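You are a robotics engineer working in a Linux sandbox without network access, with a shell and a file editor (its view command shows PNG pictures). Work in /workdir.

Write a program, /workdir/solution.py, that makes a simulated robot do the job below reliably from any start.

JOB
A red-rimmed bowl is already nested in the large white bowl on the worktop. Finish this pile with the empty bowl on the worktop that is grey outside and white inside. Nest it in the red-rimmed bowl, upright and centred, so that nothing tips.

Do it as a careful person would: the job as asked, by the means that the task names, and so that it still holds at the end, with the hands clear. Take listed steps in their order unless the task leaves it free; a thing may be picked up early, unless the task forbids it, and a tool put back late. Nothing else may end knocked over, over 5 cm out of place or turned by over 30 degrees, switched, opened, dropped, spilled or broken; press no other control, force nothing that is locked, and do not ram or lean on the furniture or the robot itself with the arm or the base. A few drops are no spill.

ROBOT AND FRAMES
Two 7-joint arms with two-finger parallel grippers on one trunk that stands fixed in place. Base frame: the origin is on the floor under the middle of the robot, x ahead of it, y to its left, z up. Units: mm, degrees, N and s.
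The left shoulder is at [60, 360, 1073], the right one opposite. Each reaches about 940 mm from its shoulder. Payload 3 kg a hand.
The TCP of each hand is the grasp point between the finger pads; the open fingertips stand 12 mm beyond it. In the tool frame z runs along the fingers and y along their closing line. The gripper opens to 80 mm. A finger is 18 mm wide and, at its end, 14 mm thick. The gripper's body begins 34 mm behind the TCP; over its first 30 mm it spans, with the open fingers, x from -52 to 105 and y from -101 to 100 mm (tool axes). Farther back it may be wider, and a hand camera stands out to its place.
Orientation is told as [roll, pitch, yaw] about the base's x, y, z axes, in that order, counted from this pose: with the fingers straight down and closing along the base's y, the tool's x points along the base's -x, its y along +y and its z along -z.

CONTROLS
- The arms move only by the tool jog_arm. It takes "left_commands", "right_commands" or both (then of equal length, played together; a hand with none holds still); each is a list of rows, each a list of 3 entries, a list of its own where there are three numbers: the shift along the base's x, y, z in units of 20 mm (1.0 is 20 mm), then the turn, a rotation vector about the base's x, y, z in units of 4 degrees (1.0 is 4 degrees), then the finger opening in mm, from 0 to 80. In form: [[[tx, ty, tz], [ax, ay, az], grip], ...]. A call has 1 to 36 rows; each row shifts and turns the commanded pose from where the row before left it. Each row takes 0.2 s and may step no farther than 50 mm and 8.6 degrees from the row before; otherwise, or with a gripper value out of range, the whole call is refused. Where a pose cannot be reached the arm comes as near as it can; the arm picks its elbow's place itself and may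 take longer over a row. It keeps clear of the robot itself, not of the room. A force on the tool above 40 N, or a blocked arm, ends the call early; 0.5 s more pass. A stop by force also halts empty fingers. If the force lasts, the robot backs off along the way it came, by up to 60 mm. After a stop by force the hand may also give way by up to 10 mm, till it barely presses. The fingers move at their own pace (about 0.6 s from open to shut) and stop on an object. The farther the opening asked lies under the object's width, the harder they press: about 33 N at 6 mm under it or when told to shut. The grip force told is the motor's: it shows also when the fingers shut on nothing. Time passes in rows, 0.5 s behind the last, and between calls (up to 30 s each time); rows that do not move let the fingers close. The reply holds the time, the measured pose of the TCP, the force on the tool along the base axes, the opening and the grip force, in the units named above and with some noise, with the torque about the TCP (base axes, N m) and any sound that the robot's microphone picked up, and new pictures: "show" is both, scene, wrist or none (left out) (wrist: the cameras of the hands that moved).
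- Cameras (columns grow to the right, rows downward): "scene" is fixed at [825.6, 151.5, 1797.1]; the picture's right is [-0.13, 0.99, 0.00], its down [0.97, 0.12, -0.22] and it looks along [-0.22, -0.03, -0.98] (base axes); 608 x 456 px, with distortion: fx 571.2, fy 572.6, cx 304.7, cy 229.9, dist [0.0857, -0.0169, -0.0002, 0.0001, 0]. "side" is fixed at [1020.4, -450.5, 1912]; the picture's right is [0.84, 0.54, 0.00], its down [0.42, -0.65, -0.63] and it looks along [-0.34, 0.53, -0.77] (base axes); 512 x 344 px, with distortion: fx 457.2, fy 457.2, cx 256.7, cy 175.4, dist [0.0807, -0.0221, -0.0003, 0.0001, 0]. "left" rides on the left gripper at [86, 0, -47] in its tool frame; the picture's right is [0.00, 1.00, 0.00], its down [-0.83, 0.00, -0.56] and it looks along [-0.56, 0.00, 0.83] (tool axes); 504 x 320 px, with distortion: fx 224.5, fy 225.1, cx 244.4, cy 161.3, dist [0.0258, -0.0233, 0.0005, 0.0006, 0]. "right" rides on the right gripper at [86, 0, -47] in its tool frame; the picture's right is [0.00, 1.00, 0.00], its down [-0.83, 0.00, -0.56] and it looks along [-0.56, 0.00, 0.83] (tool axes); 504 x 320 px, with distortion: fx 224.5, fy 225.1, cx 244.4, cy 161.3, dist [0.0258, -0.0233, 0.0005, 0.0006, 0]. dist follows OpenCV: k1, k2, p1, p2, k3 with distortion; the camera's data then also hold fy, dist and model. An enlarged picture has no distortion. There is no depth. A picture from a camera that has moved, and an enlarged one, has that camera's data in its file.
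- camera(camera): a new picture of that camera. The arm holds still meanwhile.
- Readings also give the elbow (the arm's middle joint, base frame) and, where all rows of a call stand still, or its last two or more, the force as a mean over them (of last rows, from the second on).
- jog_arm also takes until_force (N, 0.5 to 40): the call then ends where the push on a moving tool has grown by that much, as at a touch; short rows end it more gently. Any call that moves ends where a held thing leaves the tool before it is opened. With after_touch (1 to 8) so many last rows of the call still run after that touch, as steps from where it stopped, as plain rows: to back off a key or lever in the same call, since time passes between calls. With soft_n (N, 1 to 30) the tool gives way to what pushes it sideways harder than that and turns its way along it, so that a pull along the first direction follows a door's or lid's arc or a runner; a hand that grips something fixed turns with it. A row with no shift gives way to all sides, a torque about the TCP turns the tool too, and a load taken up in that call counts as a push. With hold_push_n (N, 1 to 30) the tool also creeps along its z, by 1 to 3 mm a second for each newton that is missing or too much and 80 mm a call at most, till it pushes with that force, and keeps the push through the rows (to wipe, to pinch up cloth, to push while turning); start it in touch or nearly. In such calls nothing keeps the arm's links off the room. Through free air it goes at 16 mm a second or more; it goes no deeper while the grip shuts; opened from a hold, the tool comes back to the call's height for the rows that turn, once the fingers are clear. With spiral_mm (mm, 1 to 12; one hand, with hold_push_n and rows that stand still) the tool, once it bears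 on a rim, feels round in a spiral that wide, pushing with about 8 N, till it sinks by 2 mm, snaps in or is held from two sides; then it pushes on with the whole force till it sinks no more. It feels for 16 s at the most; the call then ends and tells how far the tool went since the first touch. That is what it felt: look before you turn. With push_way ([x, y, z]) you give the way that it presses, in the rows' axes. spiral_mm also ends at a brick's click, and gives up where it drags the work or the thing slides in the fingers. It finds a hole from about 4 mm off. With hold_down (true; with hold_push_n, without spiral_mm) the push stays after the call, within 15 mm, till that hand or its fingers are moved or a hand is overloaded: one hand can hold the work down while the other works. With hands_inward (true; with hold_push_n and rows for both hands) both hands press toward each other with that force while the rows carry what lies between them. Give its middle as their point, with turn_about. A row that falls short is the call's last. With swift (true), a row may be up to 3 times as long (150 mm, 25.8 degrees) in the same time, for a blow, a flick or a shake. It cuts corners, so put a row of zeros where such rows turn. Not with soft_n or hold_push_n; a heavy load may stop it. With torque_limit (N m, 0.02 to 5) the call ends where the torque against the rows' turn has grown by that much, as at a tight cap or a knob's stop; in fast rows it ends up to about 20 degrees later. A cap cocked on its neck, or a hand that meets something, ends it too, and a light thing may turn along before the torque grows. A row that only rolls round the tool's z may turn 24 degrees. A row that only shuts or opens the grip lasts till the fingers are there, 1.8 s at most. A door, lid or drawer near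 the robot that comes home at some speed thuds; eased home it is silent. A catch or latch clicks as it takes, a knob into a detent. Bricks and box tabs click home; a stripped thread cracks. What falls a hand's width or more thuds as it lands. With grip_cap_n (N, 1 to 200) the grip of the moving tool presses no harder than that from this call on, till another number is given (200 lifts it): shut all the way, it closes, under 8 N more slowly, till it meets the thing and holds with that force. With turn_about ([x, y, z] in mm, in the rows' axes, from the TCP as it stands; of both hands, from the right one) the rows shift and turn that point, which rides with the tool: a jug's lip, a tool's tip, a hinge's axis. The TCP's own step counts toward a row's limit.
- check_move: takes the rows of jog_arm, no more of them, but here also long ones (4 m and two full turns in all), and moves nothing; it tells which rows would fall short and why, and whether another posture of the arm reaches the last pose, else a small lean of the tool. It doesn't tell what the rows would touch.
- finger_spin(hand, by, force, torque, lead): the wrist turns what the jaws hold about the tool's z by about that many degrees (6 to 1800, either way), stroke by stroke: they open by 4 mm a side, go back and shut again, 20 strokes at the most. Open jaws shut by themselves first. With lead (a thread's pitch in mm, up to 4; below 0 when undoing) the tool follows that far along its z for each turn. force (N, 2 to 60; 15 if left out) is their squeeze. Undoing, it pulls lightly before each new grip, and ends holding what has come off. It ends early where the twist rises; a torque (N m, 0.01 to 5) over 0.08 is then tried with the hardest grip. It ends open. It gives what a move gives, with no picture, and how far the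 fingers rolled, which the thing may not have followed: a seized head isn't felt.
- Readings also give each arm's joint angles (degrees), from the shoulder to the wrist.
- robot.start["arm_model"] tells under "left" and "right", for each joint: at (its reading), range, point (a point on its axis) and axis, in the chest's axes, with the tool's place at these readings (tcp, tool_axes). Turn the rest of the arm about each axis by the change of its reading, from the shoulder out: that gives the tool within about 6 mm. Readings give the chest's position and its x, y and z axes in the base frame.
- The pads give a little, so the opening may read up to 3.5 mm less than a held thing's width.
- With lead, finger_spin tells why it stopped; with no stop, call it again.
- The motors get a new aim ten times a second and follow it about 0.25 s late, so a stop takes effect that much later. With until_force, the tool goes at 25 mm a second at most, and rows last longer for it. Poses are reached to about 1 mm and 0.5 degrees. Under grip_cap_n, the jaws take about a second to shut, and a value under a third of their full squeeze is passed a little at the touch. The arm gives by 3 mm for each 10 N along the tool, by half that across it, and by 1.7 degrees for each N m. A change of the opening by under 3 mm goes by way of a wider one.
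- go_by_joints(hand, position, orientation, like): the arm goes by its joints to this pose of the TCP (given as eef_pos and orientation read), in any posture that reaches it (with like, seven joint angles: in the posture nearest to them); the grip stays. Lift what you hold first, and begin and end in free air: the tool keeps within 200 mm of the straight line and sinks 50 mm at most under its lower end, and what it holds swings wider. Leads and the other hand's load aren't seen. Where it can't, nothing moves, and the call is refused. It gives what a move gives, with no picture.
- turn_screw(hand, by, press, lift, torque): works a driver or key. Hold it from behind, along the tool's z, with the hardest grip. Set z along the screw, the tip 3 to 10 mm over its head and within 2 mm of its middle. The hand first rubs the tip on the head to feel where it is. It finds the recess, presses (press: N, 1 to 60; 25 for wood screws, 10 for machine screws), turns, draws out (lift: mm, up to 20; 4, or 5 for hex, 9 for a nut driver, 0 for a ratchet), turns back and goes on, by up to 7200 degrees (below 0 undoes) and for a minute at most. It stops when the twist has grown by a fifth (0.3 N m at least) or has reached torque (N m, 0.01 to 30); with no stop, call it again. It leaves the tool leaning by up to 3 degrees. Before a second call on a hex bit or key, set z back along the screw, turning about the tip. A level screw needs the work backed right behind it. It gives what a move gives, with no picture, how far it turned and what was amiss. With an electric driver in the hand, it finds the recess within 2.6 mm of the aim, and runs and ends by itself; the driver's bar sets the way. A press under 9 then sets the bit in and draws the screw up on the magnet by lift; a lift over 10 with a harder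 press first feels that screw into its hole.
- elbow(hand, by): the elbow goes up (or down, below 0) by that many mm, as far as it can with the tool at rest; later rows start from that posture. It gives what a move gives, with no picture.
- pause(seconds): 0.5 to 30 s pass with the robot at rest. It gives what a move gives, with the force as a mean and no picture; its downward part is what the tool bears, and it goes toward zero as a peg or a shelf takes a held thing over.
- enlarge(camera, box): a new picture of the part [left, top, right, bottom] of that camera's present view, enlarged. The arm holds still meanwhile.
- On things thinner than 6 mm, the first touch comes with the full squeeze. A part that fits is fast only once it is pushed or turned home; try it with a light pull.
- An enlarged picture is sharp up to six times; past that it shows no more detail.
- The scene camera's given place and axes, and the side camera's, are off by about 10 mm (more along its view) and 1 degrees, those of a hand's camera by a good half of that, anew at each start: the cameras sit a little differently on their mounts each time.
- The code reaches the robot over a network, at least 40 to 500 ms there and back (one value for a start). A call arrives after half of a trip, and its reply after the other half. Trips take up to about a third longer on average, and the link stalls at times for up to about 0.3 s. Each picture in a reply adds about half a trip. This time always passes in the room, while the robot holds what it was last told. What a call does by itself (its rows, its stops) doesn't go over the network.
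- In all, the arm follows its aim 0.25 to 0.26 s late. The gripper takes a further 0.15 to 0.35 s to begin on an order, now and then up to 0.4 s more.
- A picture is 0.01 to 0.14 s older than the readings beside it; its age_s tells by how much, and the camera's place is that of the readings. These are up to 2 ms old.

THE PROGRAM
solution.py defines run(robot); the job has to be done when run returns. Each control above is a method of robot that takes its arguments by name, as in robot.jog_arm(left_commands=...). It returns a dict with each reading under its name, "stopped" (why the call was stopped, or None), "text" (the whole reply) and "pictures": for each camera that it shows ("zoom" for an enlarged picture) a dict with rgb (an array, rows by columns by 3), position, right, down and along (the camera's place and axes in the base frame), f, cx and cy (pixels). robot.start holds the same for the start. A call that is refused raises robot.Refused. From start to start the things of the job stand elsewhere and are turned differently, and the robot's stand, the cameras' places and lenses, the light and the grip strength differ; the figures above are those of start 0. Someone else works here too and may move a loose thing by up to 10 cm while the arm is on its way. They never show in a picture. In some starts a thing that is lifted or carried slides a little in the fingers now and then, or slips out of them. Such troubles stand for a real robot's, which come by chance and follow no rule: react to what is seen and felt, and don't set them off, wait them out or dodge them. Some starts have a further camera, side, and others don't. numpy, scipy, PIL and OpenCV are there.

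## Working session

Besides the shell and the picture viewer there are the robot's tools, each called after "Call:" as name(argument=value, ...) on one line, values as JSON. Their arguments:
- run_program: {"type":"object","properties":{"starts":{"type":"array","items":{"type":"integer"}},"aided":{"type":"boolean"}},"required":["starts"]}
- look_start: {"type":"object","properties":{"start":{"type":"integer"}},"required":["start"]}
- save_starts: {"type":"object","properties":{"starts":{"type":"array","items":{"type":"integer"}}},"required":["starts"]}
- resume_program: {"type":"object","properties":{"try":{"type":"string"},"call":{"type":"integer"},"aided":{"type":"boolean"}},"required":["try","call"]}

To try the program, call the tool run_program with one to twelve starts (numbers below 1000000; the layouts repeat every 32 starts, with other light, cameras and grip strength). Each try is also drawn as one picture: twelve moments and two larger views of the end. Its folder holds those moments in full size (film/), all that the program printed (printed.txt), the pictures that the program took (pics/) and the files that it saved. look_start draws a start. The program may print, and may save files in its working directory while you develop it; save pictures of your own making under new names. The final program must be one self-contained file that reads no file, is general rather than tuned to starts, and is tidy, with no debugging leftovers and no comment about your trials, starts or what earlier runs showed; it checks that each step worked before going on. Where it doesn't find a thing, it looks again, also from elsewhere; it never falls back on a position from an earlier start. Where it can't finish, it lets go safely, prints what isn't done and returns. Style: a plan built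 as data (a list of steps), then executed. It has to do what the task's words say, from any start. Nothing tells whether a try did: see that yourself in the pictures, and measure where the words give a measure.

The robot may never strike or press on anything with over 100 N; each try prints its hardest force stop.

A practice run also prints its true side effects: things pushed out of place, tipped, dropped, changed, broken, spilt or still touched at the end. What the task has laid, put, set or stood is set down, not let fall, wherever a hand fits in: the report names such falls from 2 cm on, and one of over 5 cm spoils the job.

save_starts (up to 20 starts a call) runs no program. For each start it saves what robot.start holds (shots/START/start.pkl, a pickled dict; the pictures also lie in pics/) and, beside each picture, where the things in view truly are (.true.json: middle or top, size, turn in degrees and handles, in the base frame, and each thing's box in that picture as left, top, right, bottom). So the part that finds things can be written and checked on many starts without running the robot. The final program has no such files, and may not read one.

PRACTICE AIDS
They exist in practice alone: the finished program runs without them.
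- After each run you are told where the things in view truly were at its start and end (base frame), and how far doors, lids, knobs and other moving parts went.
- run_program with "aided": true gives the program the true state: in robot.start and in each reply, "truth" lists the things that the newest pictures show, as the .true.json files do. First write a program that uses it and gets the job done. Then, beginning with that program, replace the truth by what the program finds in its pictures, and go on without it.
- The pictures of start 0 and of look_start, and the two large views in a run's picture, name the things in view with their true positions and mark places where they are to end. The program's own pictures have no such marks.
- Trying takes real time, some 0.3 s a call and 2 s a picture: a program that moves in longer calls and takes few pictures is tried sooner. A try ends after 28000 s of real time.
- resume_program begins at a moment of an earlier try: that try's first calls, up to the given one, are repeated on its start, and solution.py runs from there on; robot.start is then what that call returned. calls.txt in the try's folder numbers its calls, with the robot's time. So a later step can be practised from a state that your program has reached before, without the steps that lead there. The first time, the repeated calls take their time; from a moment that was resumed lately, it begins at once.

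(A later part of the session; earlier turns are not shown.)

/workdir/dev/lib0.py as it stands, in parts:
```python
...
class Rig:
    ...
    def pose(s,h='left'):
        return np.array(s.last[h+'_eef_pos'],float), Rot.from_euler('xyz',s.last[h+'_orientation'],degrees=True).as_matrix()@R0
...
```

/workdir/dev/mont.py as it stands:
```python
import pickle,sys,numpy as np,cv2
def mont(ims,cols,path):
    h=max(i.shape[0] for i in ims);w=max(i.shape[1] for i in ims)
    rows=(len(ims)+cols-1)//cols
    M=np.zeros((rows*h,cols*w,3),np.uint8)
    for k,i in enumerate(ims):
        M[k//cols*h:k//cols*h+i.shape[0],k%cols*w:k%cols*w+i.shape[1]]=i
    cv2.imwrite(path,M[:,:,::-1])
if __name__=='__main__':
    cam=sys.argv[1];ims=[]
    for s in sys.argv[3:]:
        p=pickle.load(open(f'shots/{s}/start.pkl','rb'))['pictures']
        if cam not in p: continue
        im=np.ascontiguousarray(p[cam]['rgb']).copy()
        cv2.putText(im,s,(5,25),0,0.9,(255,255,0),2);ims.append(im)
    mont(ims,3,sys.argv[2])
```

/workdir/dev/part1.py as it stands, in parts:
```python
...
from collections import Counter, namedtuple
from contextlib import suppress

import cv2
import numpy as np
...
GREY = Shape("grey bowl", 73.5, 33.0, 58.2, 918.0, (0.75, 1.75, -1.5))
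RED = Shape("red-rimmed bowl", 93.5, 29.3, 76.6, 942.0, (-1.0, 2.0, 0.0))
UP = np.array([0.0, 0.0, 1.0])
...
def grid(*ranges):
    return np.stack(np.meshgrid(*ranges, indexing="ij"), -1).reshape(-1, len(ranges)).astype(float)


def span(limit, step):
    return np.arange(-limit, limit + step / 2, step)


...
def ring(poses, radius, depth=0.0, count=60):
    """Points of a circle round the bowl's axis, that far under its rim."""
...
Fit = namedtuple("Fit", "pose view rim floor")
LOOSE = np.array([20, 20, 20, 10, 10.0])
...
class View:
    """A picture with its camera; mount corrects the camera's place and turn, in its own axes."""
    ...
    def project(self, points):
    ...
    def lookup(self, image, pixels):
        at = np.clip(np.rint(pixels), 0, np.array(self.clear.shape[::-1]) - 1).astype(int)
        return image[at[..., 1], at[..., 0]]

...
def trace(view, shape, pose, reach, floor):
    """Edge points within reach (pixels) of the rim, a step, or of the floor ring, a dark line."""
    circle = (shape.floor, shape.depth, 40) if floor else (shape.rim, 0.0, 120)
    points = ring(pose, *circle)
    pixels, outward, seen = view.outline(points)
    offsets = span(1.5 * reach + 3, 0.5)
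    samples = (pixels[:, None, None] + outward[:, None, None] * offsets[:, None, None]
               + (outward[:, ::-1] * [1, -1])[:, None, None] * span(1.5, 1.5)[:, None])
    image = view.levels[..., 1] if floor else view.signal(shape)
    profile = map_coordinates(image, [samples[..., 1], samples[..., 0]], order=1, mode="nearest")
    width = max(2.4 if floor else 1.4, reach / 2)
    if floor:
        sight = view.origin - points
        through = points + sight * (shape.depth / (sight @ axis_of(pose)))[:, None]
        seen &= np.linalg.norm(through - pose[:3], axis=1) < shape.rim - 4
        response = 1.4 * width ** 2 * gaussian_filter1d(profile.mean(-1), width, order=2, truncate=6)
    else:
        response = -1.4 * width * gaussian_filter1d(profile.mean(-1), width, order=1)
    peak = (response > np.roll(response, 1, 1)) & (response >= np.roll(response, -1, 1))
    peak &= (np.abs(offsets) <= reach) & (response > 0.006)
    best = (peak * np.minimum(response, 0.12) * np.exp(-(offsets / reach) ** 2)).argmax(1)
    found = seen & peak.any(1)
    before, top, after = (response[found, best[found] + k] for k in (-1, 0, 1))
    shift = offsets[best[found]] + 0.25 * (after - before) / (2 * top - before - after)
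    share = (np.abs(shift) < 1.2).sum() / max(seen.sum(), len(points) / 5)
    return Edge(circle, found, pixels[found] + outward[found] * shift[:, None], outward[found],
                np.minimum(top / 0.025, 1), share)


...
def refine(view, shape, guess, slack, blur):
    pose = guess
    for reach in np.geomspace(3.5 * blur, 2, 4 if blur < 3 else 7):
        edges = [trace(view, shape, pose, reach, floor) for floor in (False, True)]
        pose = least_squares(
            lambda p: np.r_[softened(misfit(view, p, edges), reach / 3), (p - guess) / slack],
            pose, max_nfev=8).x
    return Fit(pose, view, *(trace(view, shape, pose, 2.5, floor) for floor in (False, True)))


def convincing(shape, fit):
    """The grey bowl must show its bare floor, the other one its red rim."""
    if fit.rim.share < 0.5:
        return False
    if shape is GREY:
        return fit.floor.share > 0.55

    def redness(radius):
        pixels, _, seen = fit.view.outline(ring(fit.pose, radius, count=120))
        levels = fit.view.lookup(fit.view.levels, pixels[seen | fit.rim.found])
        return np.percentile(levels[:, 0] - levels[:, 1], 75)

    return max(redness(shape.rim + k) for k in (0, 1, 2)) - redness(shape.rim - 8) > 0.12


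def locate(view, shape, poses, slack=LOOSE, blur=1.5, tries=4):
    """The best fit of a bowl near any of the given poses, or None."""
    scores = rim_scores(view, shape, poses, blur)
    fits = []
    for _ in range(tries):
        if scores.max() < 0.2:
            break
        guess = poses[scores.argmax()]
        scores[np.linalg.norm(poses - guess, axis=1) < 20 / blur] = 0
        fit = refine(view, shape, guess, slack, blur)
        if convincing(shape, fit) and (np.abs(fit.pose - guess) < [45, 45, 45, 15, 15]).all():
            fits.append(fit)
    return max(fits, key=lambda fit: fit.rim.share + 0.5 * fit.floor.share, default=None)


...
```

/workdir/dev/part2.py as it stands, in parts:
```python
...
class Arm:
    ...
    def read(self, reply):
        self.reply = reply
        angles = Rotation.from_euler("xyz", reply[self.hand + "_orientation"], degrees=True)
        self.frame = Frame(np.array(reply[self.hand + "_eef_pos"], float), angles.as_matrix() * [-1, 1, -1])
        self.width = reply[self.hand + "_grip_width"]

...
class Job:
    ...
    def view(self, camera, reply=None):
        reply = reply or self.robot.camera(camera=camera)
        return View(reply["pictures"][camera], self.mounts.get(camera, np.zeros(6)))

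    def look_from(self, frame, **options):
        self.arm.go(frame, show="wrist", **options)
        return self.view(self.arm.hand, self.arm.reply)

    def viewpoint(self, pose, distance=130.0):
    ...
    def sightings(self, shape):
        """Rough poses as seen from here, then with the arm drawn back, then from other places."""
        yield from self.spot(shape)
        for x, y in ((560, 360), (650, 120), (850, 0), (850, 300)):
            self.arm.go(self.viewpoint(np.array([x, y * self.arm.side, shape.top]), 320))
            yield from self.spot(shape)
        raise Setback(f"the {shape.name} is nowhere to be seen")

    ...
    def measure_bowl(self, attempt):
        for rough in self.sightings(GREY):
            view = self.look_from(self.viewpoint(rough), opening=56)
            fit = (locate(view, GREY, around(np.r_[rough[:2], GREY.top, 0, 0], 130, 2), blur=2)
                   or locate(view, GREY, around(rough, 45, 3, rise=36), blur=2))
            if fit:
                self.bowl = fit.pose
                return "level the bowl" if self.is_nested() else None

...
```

View /workdir/dev/a.png

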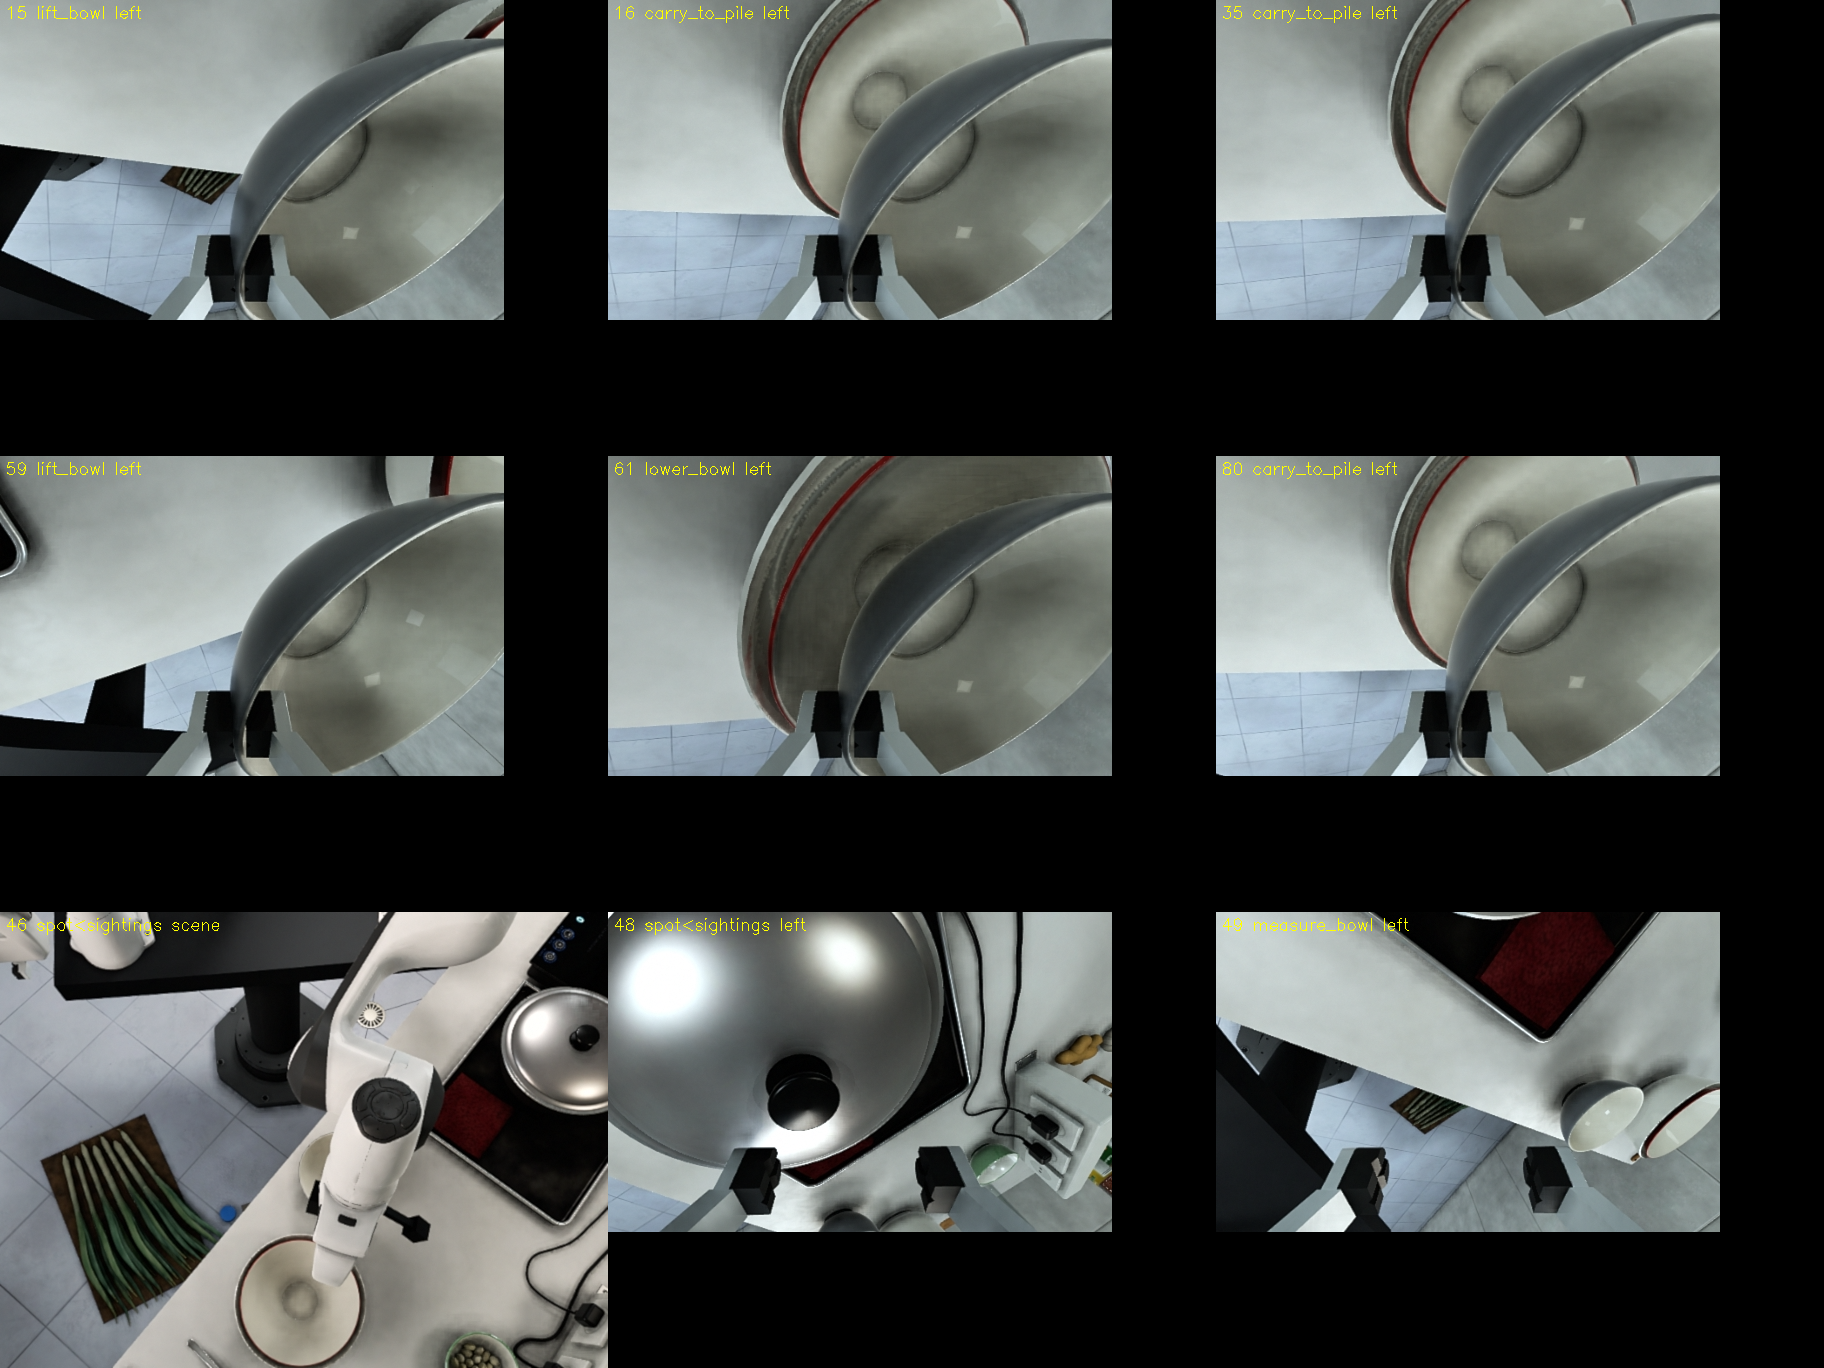

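```bash
cd /workdir && cat > dev/t7.py <<'EOF'
import sys,pickle,re
sys.path.insert(0,'dev')
from part1 import *
from mont import mont
np.set_printoptions(precision=1,suppress=True,linewidth=200,floatmode='fixed',sign=' ')
L=pickle.load(open('runs/005_start8/log.pkl','rb'))
m=np.array([0.8,3.0,7.4,-0.6,0.7,0.3])
ims=[]
for n in (15,16,35,56,59,61,80,32,12):
    who,r,T=L[n-1]
    tr=np.array(T['cereal bowl']['centre']); v=View(r['pictures']['left'],m)
    f=refine(v,GREY,np.r_[tr+34*UP,0,0],LOOSE,2)
    print(n,f.pose-np.r_[tr+34*UP,0,0],f.rim.share,f.floor.share)
    im=cv2.resize(v.picture['rgb'][:,200:],None,fx=2,fy=2)
    for e in (f.rim,f.floor):
        for p in v.project(ring(f.pose,*e.circle)): cv2.circle(im,tuple(np.rint((p-[200,0])*2+.5).astype(int)),1,(255,0,0),-1)
        for p in e.pixels: cv2.circle(im,tuple(np.rint((p-[200,0])*2+.5).astype(int)),1,(0,255,0),-1)
    ims.append(im)
mont(ims[:6],3,'dev/a.png')
EOF
python dev/t7.py
```

```text
15 [ 0.4  1.5  0.4  0.5  0.2] 0.9402985074626866 0.6666666666666666
16 [-0.3  1.1  0.9 -0.1 -0.1] 0.9393939393939394 0.3888888888888889
35 [ 0.4  1.0  0.8  0.1  0.3] 0.9428571428571428 0.55
56 [ 0.5  0.6  0.7  0.4  0.4] 0.9090909090909091 0.5555555555555556
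59 [ 0.7  0.9  0.6  0.3 -0.2] 1.0 0.5294117647058824
61 [ 0.4  1.8  0.4 -0.1  0.6] 1.0 0.4444444444444444
80 [ 0.1  1.6  0.6  0.4  0.3] 0.9264705882352942 0.5
32 [ 0.5  1.4  1.6  0.4  1.1] 0.9242424242424242 0.9523809523809523
12 [-0.1  1.2  0.6  0.0  0.2] 0.803030303030303 0.9444444444444444
```

View /workdir/dev/a.png

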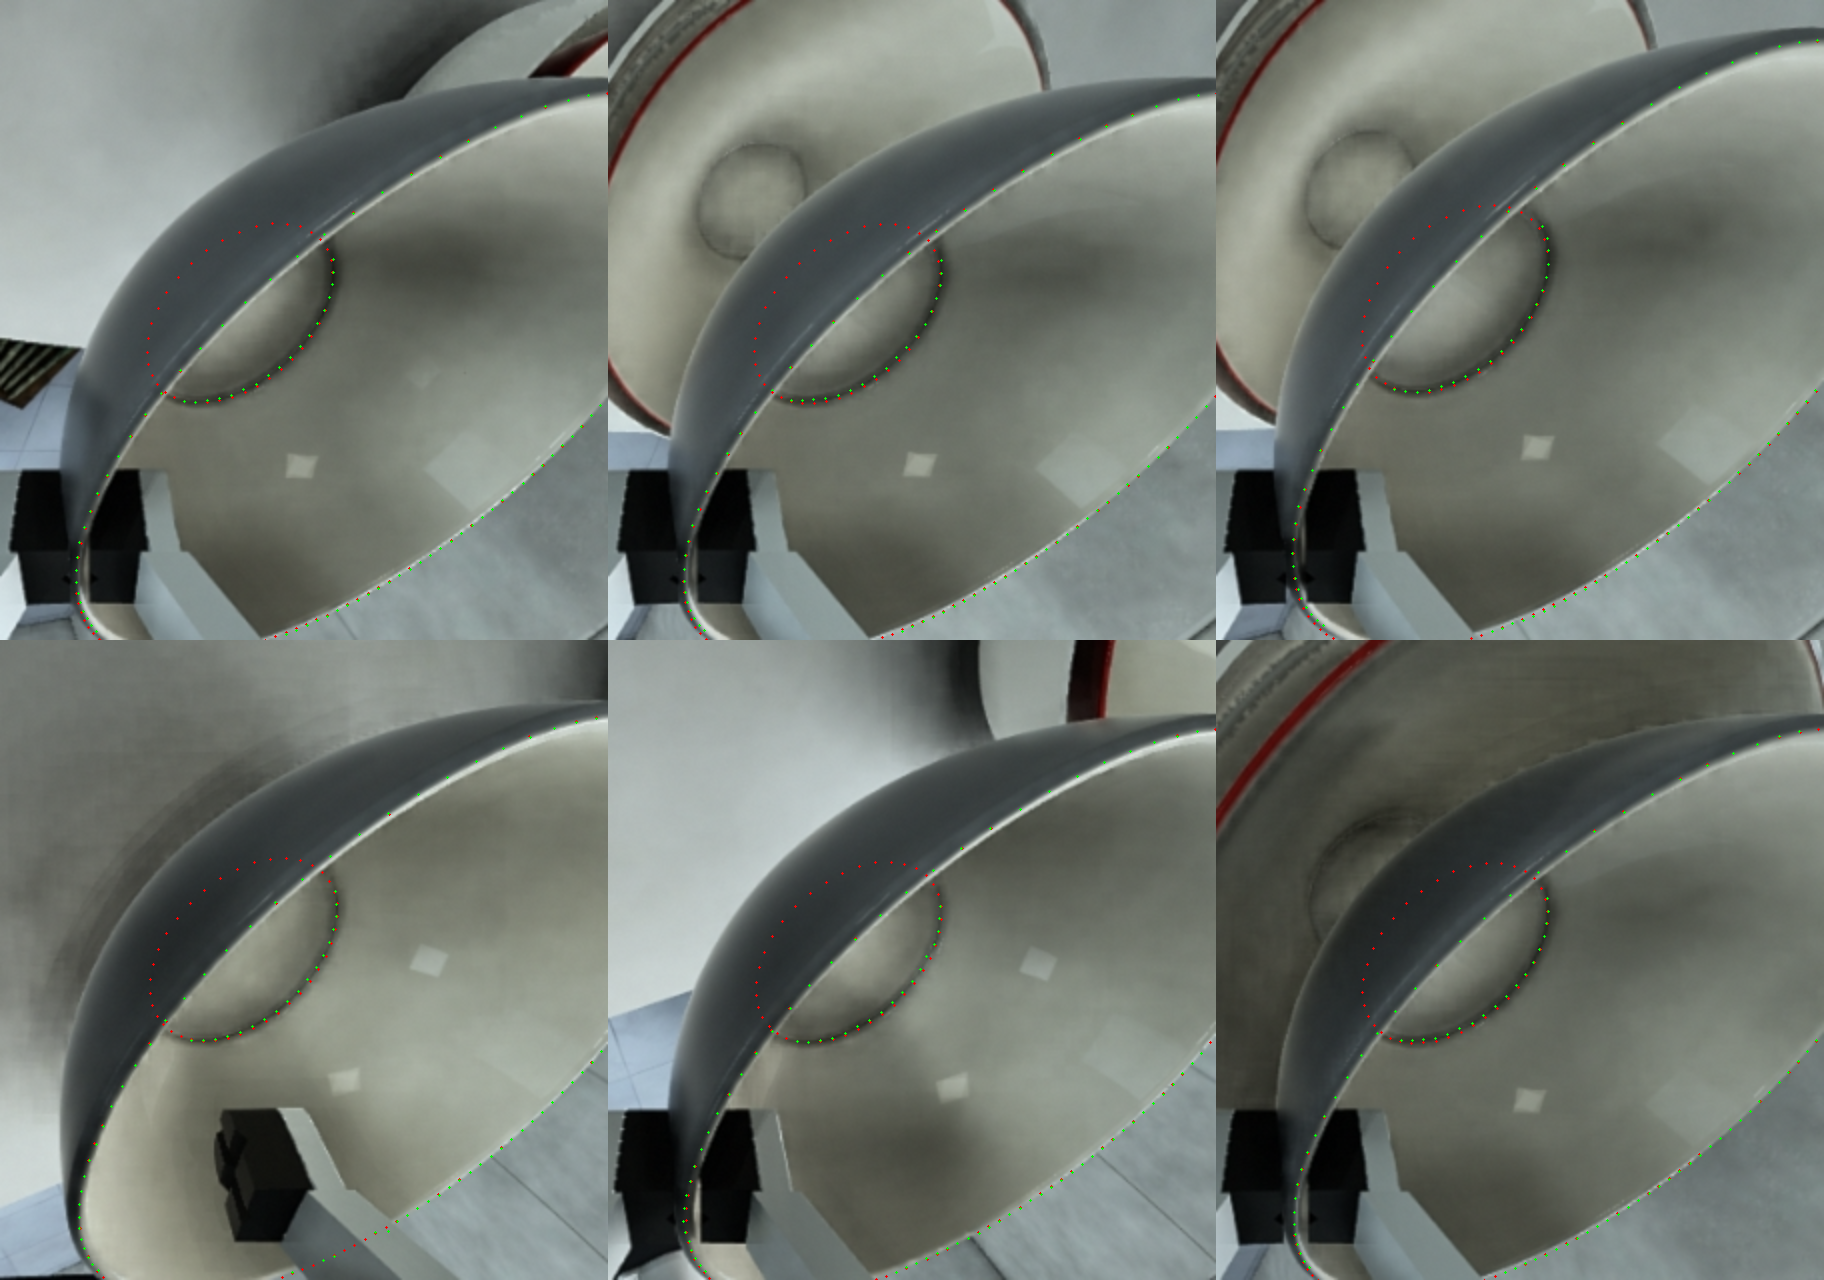

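```bash
cd /workdir && python - <<'EOF'
s=open('dev/part1.py').read()
s=s.replace("""    share = (np.abs(shift) < 1.2).sum() / max(seen.sum(), len(points) / 5)""","""    share = (np.abs(shift) < reach / 2).sum() / max(seen.sum(), len(points) / 5)""")
s=s.replace("""    return Fit(pose, view, *(trace(view, shape, pose, 2.5, floor) for floor in (False, True)))""","""    reach = 2.4 * np.clip(view.picture["f"] / np.linalg.norm(pose[:3] - view.origin), 1, 2)
    return Fit(pose, view, *(trace(view, shape, pose, reach, floor) for floor in (False, True)))""")
open('dev/part1.py','w').write(s)
EOF
cat > dev/t8.py <<'EOF'
# all candidate fits of the wide search in all pictures, true vs false
import sys,pickle,glob,json
sys.path.insert(0,'dev')
import part1
from part1 import *
from multiprocessing import Pool
np.set_printoptions(precision=2,suppress=True,linewidth=200,floatmode='fixed',sign=' ')
items=[]
for d in sorted(glob.glob('runs/00[45]*')):
    L=pickle.load(open(d+'/log.pkl','rb'))
    for i,e in enumerate(L):
        who,r,T=e[0],e[1],e[-1]
        if 'cereal bowl' not in T: continue
        for c,p in (r.get('pictures') or {}).items():
            if c=='zoom': continue
            items.append((f'{d}:{i+1}:{who}:{c}',p,np.array(T['cereal bowl']['centre'])))
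for s in range(16):
    st=pickle.load(open(f'shots/{s}/start.pkl','rb'))
    tr=[t for t in json.load(open(glob.glob(f'shots/{s}/**/*scene*.true.json',recursive=True)[0])) if t['name']=='cereal bowl'] if False else None
    j=json.load(open(glob.glob(f'shots/{s}/**/*scene*.true.json',recursive=True)[0]))
    j=j if isinstance(j,list) else [v for v in j.values() if isinstance(v,list)][0]
    tr=[t for t in j if t['name']=='cereal bowl'][0]['centre']
    for c,p in st['pictures'].items(): items.append((f'shot{s}:{c}',p,np.array(tr)))
P=grid(np.arange(350,1100,4),span(560,4),[GREY.top],[0],[0])
def work(it):
    n,p,tr=it; v=View(p); out=[]
    def conv(sh,f):
        out.append((n,np.linalg.norm(f.pose[:3]-tr-34*UP),f.rim.share,f.floor.share,f.rim.found.sum(),f.floor.found.sum(),f.pose)); return False
    part1.convincing=conv
    locate(v,GREY,P,tries=6)
    return out
with Pool(8) as pool: R=sum(pool.map(work,items),[])
pickle.dump(R,open('dev/t8.pkl','wb'))
print(len(items),len(R))
F=[r for r in R if r[1]>45 and min(r[2],r[3])>0.55]
print('false',len(F))
for r in sorted(F,key=lambda r:-min(r[2],r[3]))[:25]: print(r[0],np.array(r[1:6]),r[6])
best={}
for r in R:
    if r[1]<45 and (r[0] not in best or r[2]+r[3]/2>best[r[0]][2]+best[r[0]][3]/2): best[r[0]]=r
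print('true',len(best))
for r in sorted(best.values(),key=lambda r:min(r[2],r[3]))[:45]: print(r[0],np.array(r[1:6]))
EOF
nproc; time python dev/t8.py
```

```text
2
335 2009
false 37
runs/004_start12:3:vpile:left [ 345.88    0.77    0.75   38.00    7.00] [842.35 452.87 926.79  -1.61  -6.86]
runs/004_start7:3:vpile:left [ 418.97    0.72    0.71   42.00   14.00] [934.99 507.83 932.21  -6.24 -20.06]
runs/004_start10:1:start:right [ 306.51    0.70    0.75   54.00    7.00] [909.55 293.21 911.92  -7.07   2.05]
shot10:right [ 306.51    0.70    0.75   54.00    7.00] [909.55 293.21 911.92  -7.07   2.05]
runs/004_start11:10:over:left [ 364.81    0.68    0.88   35.00    8.00] [958.63 358.34 927.42   2.72 -11.89]
runs/004_start9:1:start:left [ 328.92    0.65    0.70   95.00   16.00] [1032.94  285.58  902.03   -7.94  -10.54]
shot9:left [ 328.92    0.65    0.70   95.00   16.00] [1032.94  285.58  902.03   -7.94  -10.54]
runs/004_start11:9:lift2:left [ 360.91    0.72    0.64   42.00   10.00] [777.87 498.83 928.69  -2.99 -13.41]
shot0:side [ 157.37    0.63    0.64   99.00   17.00] [572.95 363.75 907.01  -2.77   1.60]
runs/005_start8:46:spot<sightings:scene [ 464.81    0.73    0.63   53.00   20.00] [628.69 539.15 920.08  -2.93   5.94]
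runs/005_start8:6:spot<sightings:scene [ 476.62    0.62    0.71   50.00   21.00] [633.04 552.81 903.48  -8.36   0.21]
runs/004_start3:1:start:right [ 383.57    0.61    0.75   52.00    8.00] [952.44 428.85 917.00   4.94  -8.42]
shot3:right [ 383.57    0.61    0.75   52.00    8.00] [952.44 428.85 917.00   4.94  -8.42]
runs/004_start13:1:start:side [ 398.22    0.61    0.64   90.00   10.00] [444.15 537.75 924.22   1.05  -6.04]
shot13:side [ 398.22    0.61    0.64   90.00   10.00] [444.15 537.75 924.22   1.05  -6.04]
runs/004_start7:10:over:scene [ 495.87    0.64    0.60   95.00   35.00] [ 582.21  458.98  852.34    4.39    0.87]
runs/004_start4:9:lift2:left [ 262.03    0.59    0.60   49.00    7.00] [772.22 516.21 931.46   2.26  -0.44]
runs/004_start6:1:start:left [ 358.71    0.59    0.59   96.00   11.00] [985.07 313.86 912.99  -5.16  -5.71]
shot6:left [ 358.71    0.59    0.59   96.00   11.00] [985.07 313.86 912.99  -5.16  -5.71]
runs/004_start13:1:start:side [ 392.56    0.58    0.62   94.00   12.00] [450.46 535.55 926.62   3.44  -5.16]
shot13:side [ 392.56    0.58    0.62   94.00   12.00] [450.46 535.55 926.62   3.44  -5.16]
runs/004_start4:1:start:side [ 343.23    0.57    0.80   86.00    8.00] [ 558.52  497.31  928.13    6.51    0.37]
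shot4:side [ 343.23    0.57    0.80   86.00    8.00] [ 558.52  497.31  928.13    6.51    0.37]
runs/004_start13:4:vbowl:left [ 297.89    0.73    0.57   47.00    9.00] [499.34 452.81 926.55   0.49  -0.26]
shot2:side [ 197.02    0.57    0.64   44.00   11.00] [ 577.28  421.32  916.35    9.19    0.90]
true 218
runs/004_start14:6:down:left [ 12.48   0.71   0.00  40.00   0.00]
runs/004_start14:7:shut:left [ 15.05   0.65   0.00  46.00   0.00]
runs/004_start4:1:start:right [   9.75    0.98    0.00  119.00    0.00]
runs/004_start7:6:down:left [ 36.34   0.54   0.00  50.00   0.00]
runs/004_start7:7:shut:left [ 26.53   0.59   0.00  45.00   0.00]
runs/005_start8:49:measure_bowl:left [  16.76    0.93    0.00  116.00    0.00]
shot4:right [   9.75    0.98    0.00  119.00    0.00]
runs/004_start9:7:shut:left [  3.27   0.66   0.06  43.00   2.00]
runs/005_start8:92:inspect<level_bowl:left [ 33.38   0.57   0.10  74.00   8.00]
runs/004_start8:7:shut:left [ 17.05   0.58   0.12  49.00   1.00]
runs/005_start8:86:inspect<level_bowl:left [ 27.45   0.54   0.15  72.00  12.00]
runs/004_start13:24:vend:left [ 25.36   0.53   0.17  71.00   5.00]
runs/004_start4:3:vpile:left [  8.78   0.73   0.17  61.00   3.00]
runs/004_start8:23:vend:left [ 26.01   0.53   0.18  73.00  10.00]
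runs/005_start8:57:grip_rim:left [  4.26   0.72   0.22  55.00  17.00]
runs/004_start4:22:vend:left [ 11.99   0.53   0.24  74.00  12.00]
runs/004_start5:6:down:left [  9.36   0.73   0.28  72.00  16.00]
runs/005_start12:26:inspect<level_bowl:left [ 13.51   0.57   0.28  75.00  18.00]
runs/004_start12:7:shut:left [  8.58   0.67   0.29  67.00  11.00]
runs/004_start12:6:down:left [  9.94   0.63   0.31  62.00  14.00]
runs/004_start10:1:start:right [  6.23   1.00   0.38  30.00   3.00]
shot10:right [  6.23   1.00   0.38  30.00   3.00]
runs/004_start11:24:vend:left [ 10.55   0.62   0.41  94.00  21.00]
runs/005_start12:11:grip_rim:left [ 16.59   0.57   0.52  63.00  22.00]
runs/004_start3:6:down:left [  9.29   0.63   0.55  47.00  16.00]
runs/004_start5:5:pre:left [   8.44    0.76    0.55  107.00   29.00]
runs/004_start4:5:pre:left [  9.07   0.58   0.59  89.00  27.00]
runs/004_start10:7:shut:left [  4.71   0.75   0.63  66.00  17.00]
shot2:right [ 16.55   0.86   0.64  75.00  12.00]
runs/004_start11:6:down:left [  2.99   0.66   1.00  63.00  22.00]
runs/004_start4:1:start:left [   6.75    1.00    0.67  120.00   22.00]
shot4:left [   6.75    1.00    0.67  120.00   22.00]
runs/004_start11:7:shut:left [  3.74   0.67   1.00  65.00  20.00]
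runs/004_start8:5:pre:left [  8.34   0.69   0.93  94.00  30.00]
shot2:side [ 17.61   0.71   1.00  85.00  40.00]
runs/004_start9:1:start:side [ 17.09   0.72   0.90  86.00  40.00]
shot9:side [ 17.09   0.72   0.90  86.00  40.00]
runs/005_start12:8:measure_bowl:left [  8.61   0.72   1.00  93.00  40.00]
runs/004_start7:1:start:side [   6.52    0.98    0.73  118.00   26.00]
shot7:side [   6.52    0.98    0.73  118.00   26.00]
runs/004_start11:1:start:side [  3.14   0.73   0.90  88.00  40.00]
shot1:right [  10.40    0.96    0.73  120.00   14.00]
shot11:side [  3.14   0.73   0.90  88.00  40.00]
runs/004_start10:1:start:side [ 26.40   0.74   1.00  89.00  21.00]
runs/005_start8:69:spot<sightings:scene [ 11.65   0.74   1.00  93.00  40.00]
real	2m3.034s
user	3m59.934s
sys	0m3.214s
```

```bash
cd /workdir && cat > dev/t9.py <<'EOF'
exec(open('dev/t8.py').read().split('P=grid')[0])
R=pickle.load(open('dev/t8.pkl','rb')); I={n:(p,tr) for n,p,tr in items}
def feat(r):
    v=View(I[r[0]][0]); pose=r[6]
    px=v.project(np.vstack([ring(pose,rad) for rad in (15,30,45,60)]))
    ok=v.lookup(v.clear,px)>0
    g=cv2.GaussianBlur(v.levels[...,1],(0,0),1.0); m=np.hypot(*np.gradient(g))
    lv=v.lookup(v.levels,px[ok]); mm=v.lookup(m,px[ok])
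    return np.r_[np.percentile(mm,[50,75])*10,np.percentile(lv[:,1],85)-np.percentile(lv[:,1],15),np.median(lv[:,1])-np.percentile(v.levels[...,1],75),np.median(lv[:,0]-lv[:,2])]
print('false')
for r in sorted([r for r in R if r[1]>45 and min(r[2],r[3])>0.55 and not r[0].startswith('shot')],key=lambda r:-min(r[2],r[3])): print(r[0][5:40].ljust(36),np.array(r[2:6]),feat(r))
T=[r for r in R if r[1]<30 and min(r[2],r[3])>0.65]
Fe=np.array([feat(r) for r in T])
print(np.percentile(Fe,[0,2,50,90,98,100],axis=0))
for k in np.argsort(-Fe[:,1])[:10]: print(T[k][0],np.array(T[k][1:6]),Fe[k])
EOF
python dev/t9.py
```

```text
false
004_start12:3:vpile:left             [  0.77   0.75  38.00   7.00] [ 0.63  1.13  0.42 -0.47 -0.08]
004_start7:3:vpile:left              [  0.72   0.71  42.00  14.00] [ 0.40  0.65  0.25 -0.34  0.01]
004_start10:1:start:right            [  0.70   0.75  54.00   7.00] [ 0.57  0.74  0.56 -0.29  0.00]
004_start11:10:over:left             [  0.68   0.88  35.00   8.00] [ 0.65  1.20  0.68 -0.22  0.09]
004_start9:1:start:left              [  0.65   0.70  95.00  16.00] [ 0.65  0.89  0.62 -0.37  0.02]
004_start11:9:lift2:left             [  0.72   0.64  42.00  10.00] [ 0.36  0.76  0.38  0.23  0.10]
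005_start8:46:spot<sightings:scene   [  0.73   0.63  53.00  20.00] [ 0.48  1.39  2.34 -0.60  0.10]
005_start8:6:spot<sightings:scene    [  0.62   0.71  50.00  21.00] [ 0.47  1.57  2.36 -0.48  0.09]
004_start3:1:start:right             [  0.61   0.75  52.00   8.00] [ 0.45  0.81  0.41 -0.37 -0.18]
004_start13:1:start:side             [  0.61   0.64  90.00  10.00] [ 0.46  0.63  0.63  0.06  0.02]
004_start7:10:over:scene             [  0.64   0.60  95.00  35.00] [ 0.27  0.36  0.23 -2.06  0.83]
004_start4:9:lift2:left              [  0.59   0.60  49.00   7.00] [ 0.21  1.17  0.96  0.20 -0.05]
004_start6:1:start:left              [  0.59   0.59  96.00  11.00] [ 0.67  0.88  0.61 -0.49  0.06]
004_start13:1:start:side             [  0.58   0.62  94.00  12.00] [ 0.47  0.81  0.63  0.02  0.02]
004_start4:1:start:side              [  0.57   0.80  86.00   8.00] [ 0.29  0.74  0.38 -0.67 -0.06]
004_start13:4:vbowl:left             [  0.73   0.57  47.00   9.00] [ 0.26  1.48  1.54 -1.69  0.02]
005_start8:43:spot<sightings:scene   [  0.56   0.59  51.00  17.00] [ 0.50  1.63  2.36 -0.48  0.09]
005_start8:1:spot<sightings:scene    [  0.61   0.56  54.00  22.00] [ 0.48  1.43  2.35 -0.68  0.09]
004_start14:1:start:right            [  0.56   0.57  71.00  11.00] [ 0.41  0.67  0.55 -0.37 -0.04]
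004_start9:10:over:scene             [  0.56   0.62  76.00  34.00] [ 0.29  0.62  0.67 -0.40  0.13]
004_start12:1:start:left             [  0.63   0.56  93.00   5.00] [ 0.50  0.66  0.47 -0.26 -0.06]
004_start8:10:over:scene             [  0.58   0.56  50.00  20.00] [ 0.51  1.54  2.36 -0.57  0.09]
004_start14:9:lift2:left             [  0.55   0.77  60.00  13.00] [ 0.16  0.25  0.29 -2.12  0.05]
005_start8:44:measure_pile:left      [  0.55   0.56  39.00   8.00] [ 0.35  0.64  0.53 -0.09 -0.04]
004_start8:9:lift2:left              [  0.55   0.82  65.00  15.00] [ 0.18  0.27  0.20 -2.12  0.66]
[[ 0.04  0.07  0.12 -0.31 -0.10]
 [ 0.05  0.08  0.17 -0.29 -0.01]
 [ 0.11  0.19  0.30 -0.14  0.06]
 [ 0.18  0.31  0.43  0.07  0.15]
 [ 0.21  0.34  0.47  0.22  0.18]
 [ 0.24  0.34  0.52  0.33  0.21]]
runs/004_start10:1:start:scene [  11.46    1.00    1.00  120.00   40.00] [ 0.17  0.34  0.31 -0.24  0.21]
shot10:scene [  11.46    1.00    1.00  120.00   40.00] [ 0.17  0.34  0.31 -0.24  0.21]
shot12:side [  20.03    0.88    0.93  109.00   29.00] [ 0.18  0.34  0.31 -0.14  0.04]
runs/004_start12:1:start:side [  20.03    0.88    0.93  109.00   29.00] [ 0.18  0.34  0.31 -0.14  0.04]
shot0:scene [  28.58    1.00    1.00  120.00   40.00] [ 0.17  0.34  0.23 -0.31 -0.01]
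shot3:scene [  19.00    1.00    1.00  120.00   40.00] [ 0.22  0.34  0.43 -0.18  0.04]
runs/004_start3:1:start:scene [  19.00    1.00    1.00  120.00   40.00] [ 0.22  0.34  0.43 -0.18  0.04]
runs/004_start3:1:start:side [ 11.54   0.75   0.90  90.00  28.00] [ 0.24  0.33  0.44 -0.14  0.00]
shot3:side [ 11.54   0.75   0.90  90.00  28.00] [ 0.24  0.33  0.44 -0.14  0.00]
shot0:side [  14.26    1.00    0.93  120.00   30.00] [ 0.19  0.33  0.28 -0.29 -0.02]
```

```bash
cd /workdir && python - <<'EOF'
s=open('dev/part1.py').read()
a=s.index('def convincing'); b=s.index('def locate')
s=s[:a]+'''def convincing(shape, fit):
    """The grey bowl must be light and bare inside, the other one must have a red rim."""
    view = fit.view
    red, green = view.levels[..., 0], view.levels[..., 1]

    def upper_quartile(image, *radii):
        pixels = view.project(np.vstack([ring(fit.pose, radius, count=120) for radius in radii]))
        values = view.lookup(image, pixels[view.lookup(view.clear, pixels) > 0])
        return np.percentile(values, 75) if len(values) else 0.0

    if fit.rim.share < 0.62:
        return False
    if shape is RED:
        rim = max(upper_quartile(red - green, shape.rim + k) for k in (0, 1, 2))
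        return rim - upper_quartile(red - green, shape.rim - 8) > 0.12
    roughness = np.hypot(*np.gradient(cv2.GaussianBlur(green, (0, 0), 1.0)))
    return (fit.floor.share > 0.6 and upper_quartile(roughness, 15, 30, 45, 60) < 0.05
            and upper_quartile(green, 30, 60) > np.percentile(green, 75) - 1.0)


'''+s[b:]
open('dev/part1.py','w').write(s)
s=open('dev/part2.py').read()
s=s.replace("""        for rough in self.sightings(GREY):
            view = self.look_from(self.viewpoint(rough), opening=56)""","""        for rough in chain([self.bowl], self.sightings(GREY)):
            view = self.look_from(self.viewpoint(rough), opening=56)""")
open('dev/part2.py','w').write(s)
s=open('dev/part1.py').read()
s=s.replace("from contextlib import suppress\n","from contextlib import suppress\nfrom itertools import chain\n")
open('dev/part1.py','w').write(s)
EOF
cat > dev/t10.py <<'EOF'
src=open('dev/t8.py').read().split('P=grid')[0].replace("np.array(T['cereal bowl']['centre'])","np.array(T['noodle bowl']['top'])").replace("=='cereal bowl'][0]['centre']","=='noodle bowl'][0]['top']")
exec(src)
items=[i for i in items if i[0].startswith('shot') or any(k in i[0] for k in ('spot','vbowl','vpile','measure','over','vend','lift2'))]
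P=grid(np.arange(350,1100,4),span(560,4),[RED.top],[0],[0])
C=part1.convincing
def work(it):
    n,p,tr=it; v=View(p); out=[]
    def conv(sh,f):
        out.append((n,np.linalg.norm(f.pose[:2]-tr[:2]),f.rim.share,f.floor.share,f.rim.found.sum(),C(sh,f),f.pose)); return False
    part1.convincing=conv
    locate(v,RED,P,tries=2)
    locate(v,RED,P[np.linalg.norm(P[:,:2]-tr[:2],axis=1)>80],tries=6)
    return out
with Pool(2) as pool: R=sum(pool.map(work,items),[])
print(len(items),len(R))
for r in R:
    if r[5] and r[1]>40: print('FALSE',r[0],np.array(r[1:6]),r[6])
ok={r[0] for r in R if r[5] and r[1]<=40}
print('missed',[i[0].replace('runs/','') for i in items if i[0] not in ok and 'lift2' not in i[0] and 'vbowl' not in i[0]])
EOF
OMP_NUM_THREADS=1 python dev/t10.py; cat dev/part1.py dev/part2.py dev/hook.py > solution.py
```

```text
170 1360
missed ['004_start10:10:over:scene', '004_start10:10:over:left', '004_start12:3:vpile:left', '004_start13:10:over:left', '004_start14:10:over:scene', '004_start14:10:over:left', '004_start3:10:over:left', '004_start3:22:vend:left', '004_start4:10:over:scene', '004_start4:10:over:left', '004_start5:10:over:scene', '004_start5:10:over:left', '004_start6:10:over:left', '004_start7:10:over:left', '004_start8:10:over:left', '004_start9:10:over:left', '005_start8:7:measure_bowl:left', '005_start8:8:spot<sightings:left', '005_start8:47:measure_bowl:left', '005_start8:48:spot<sightings:left', 'shot7:right']
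```

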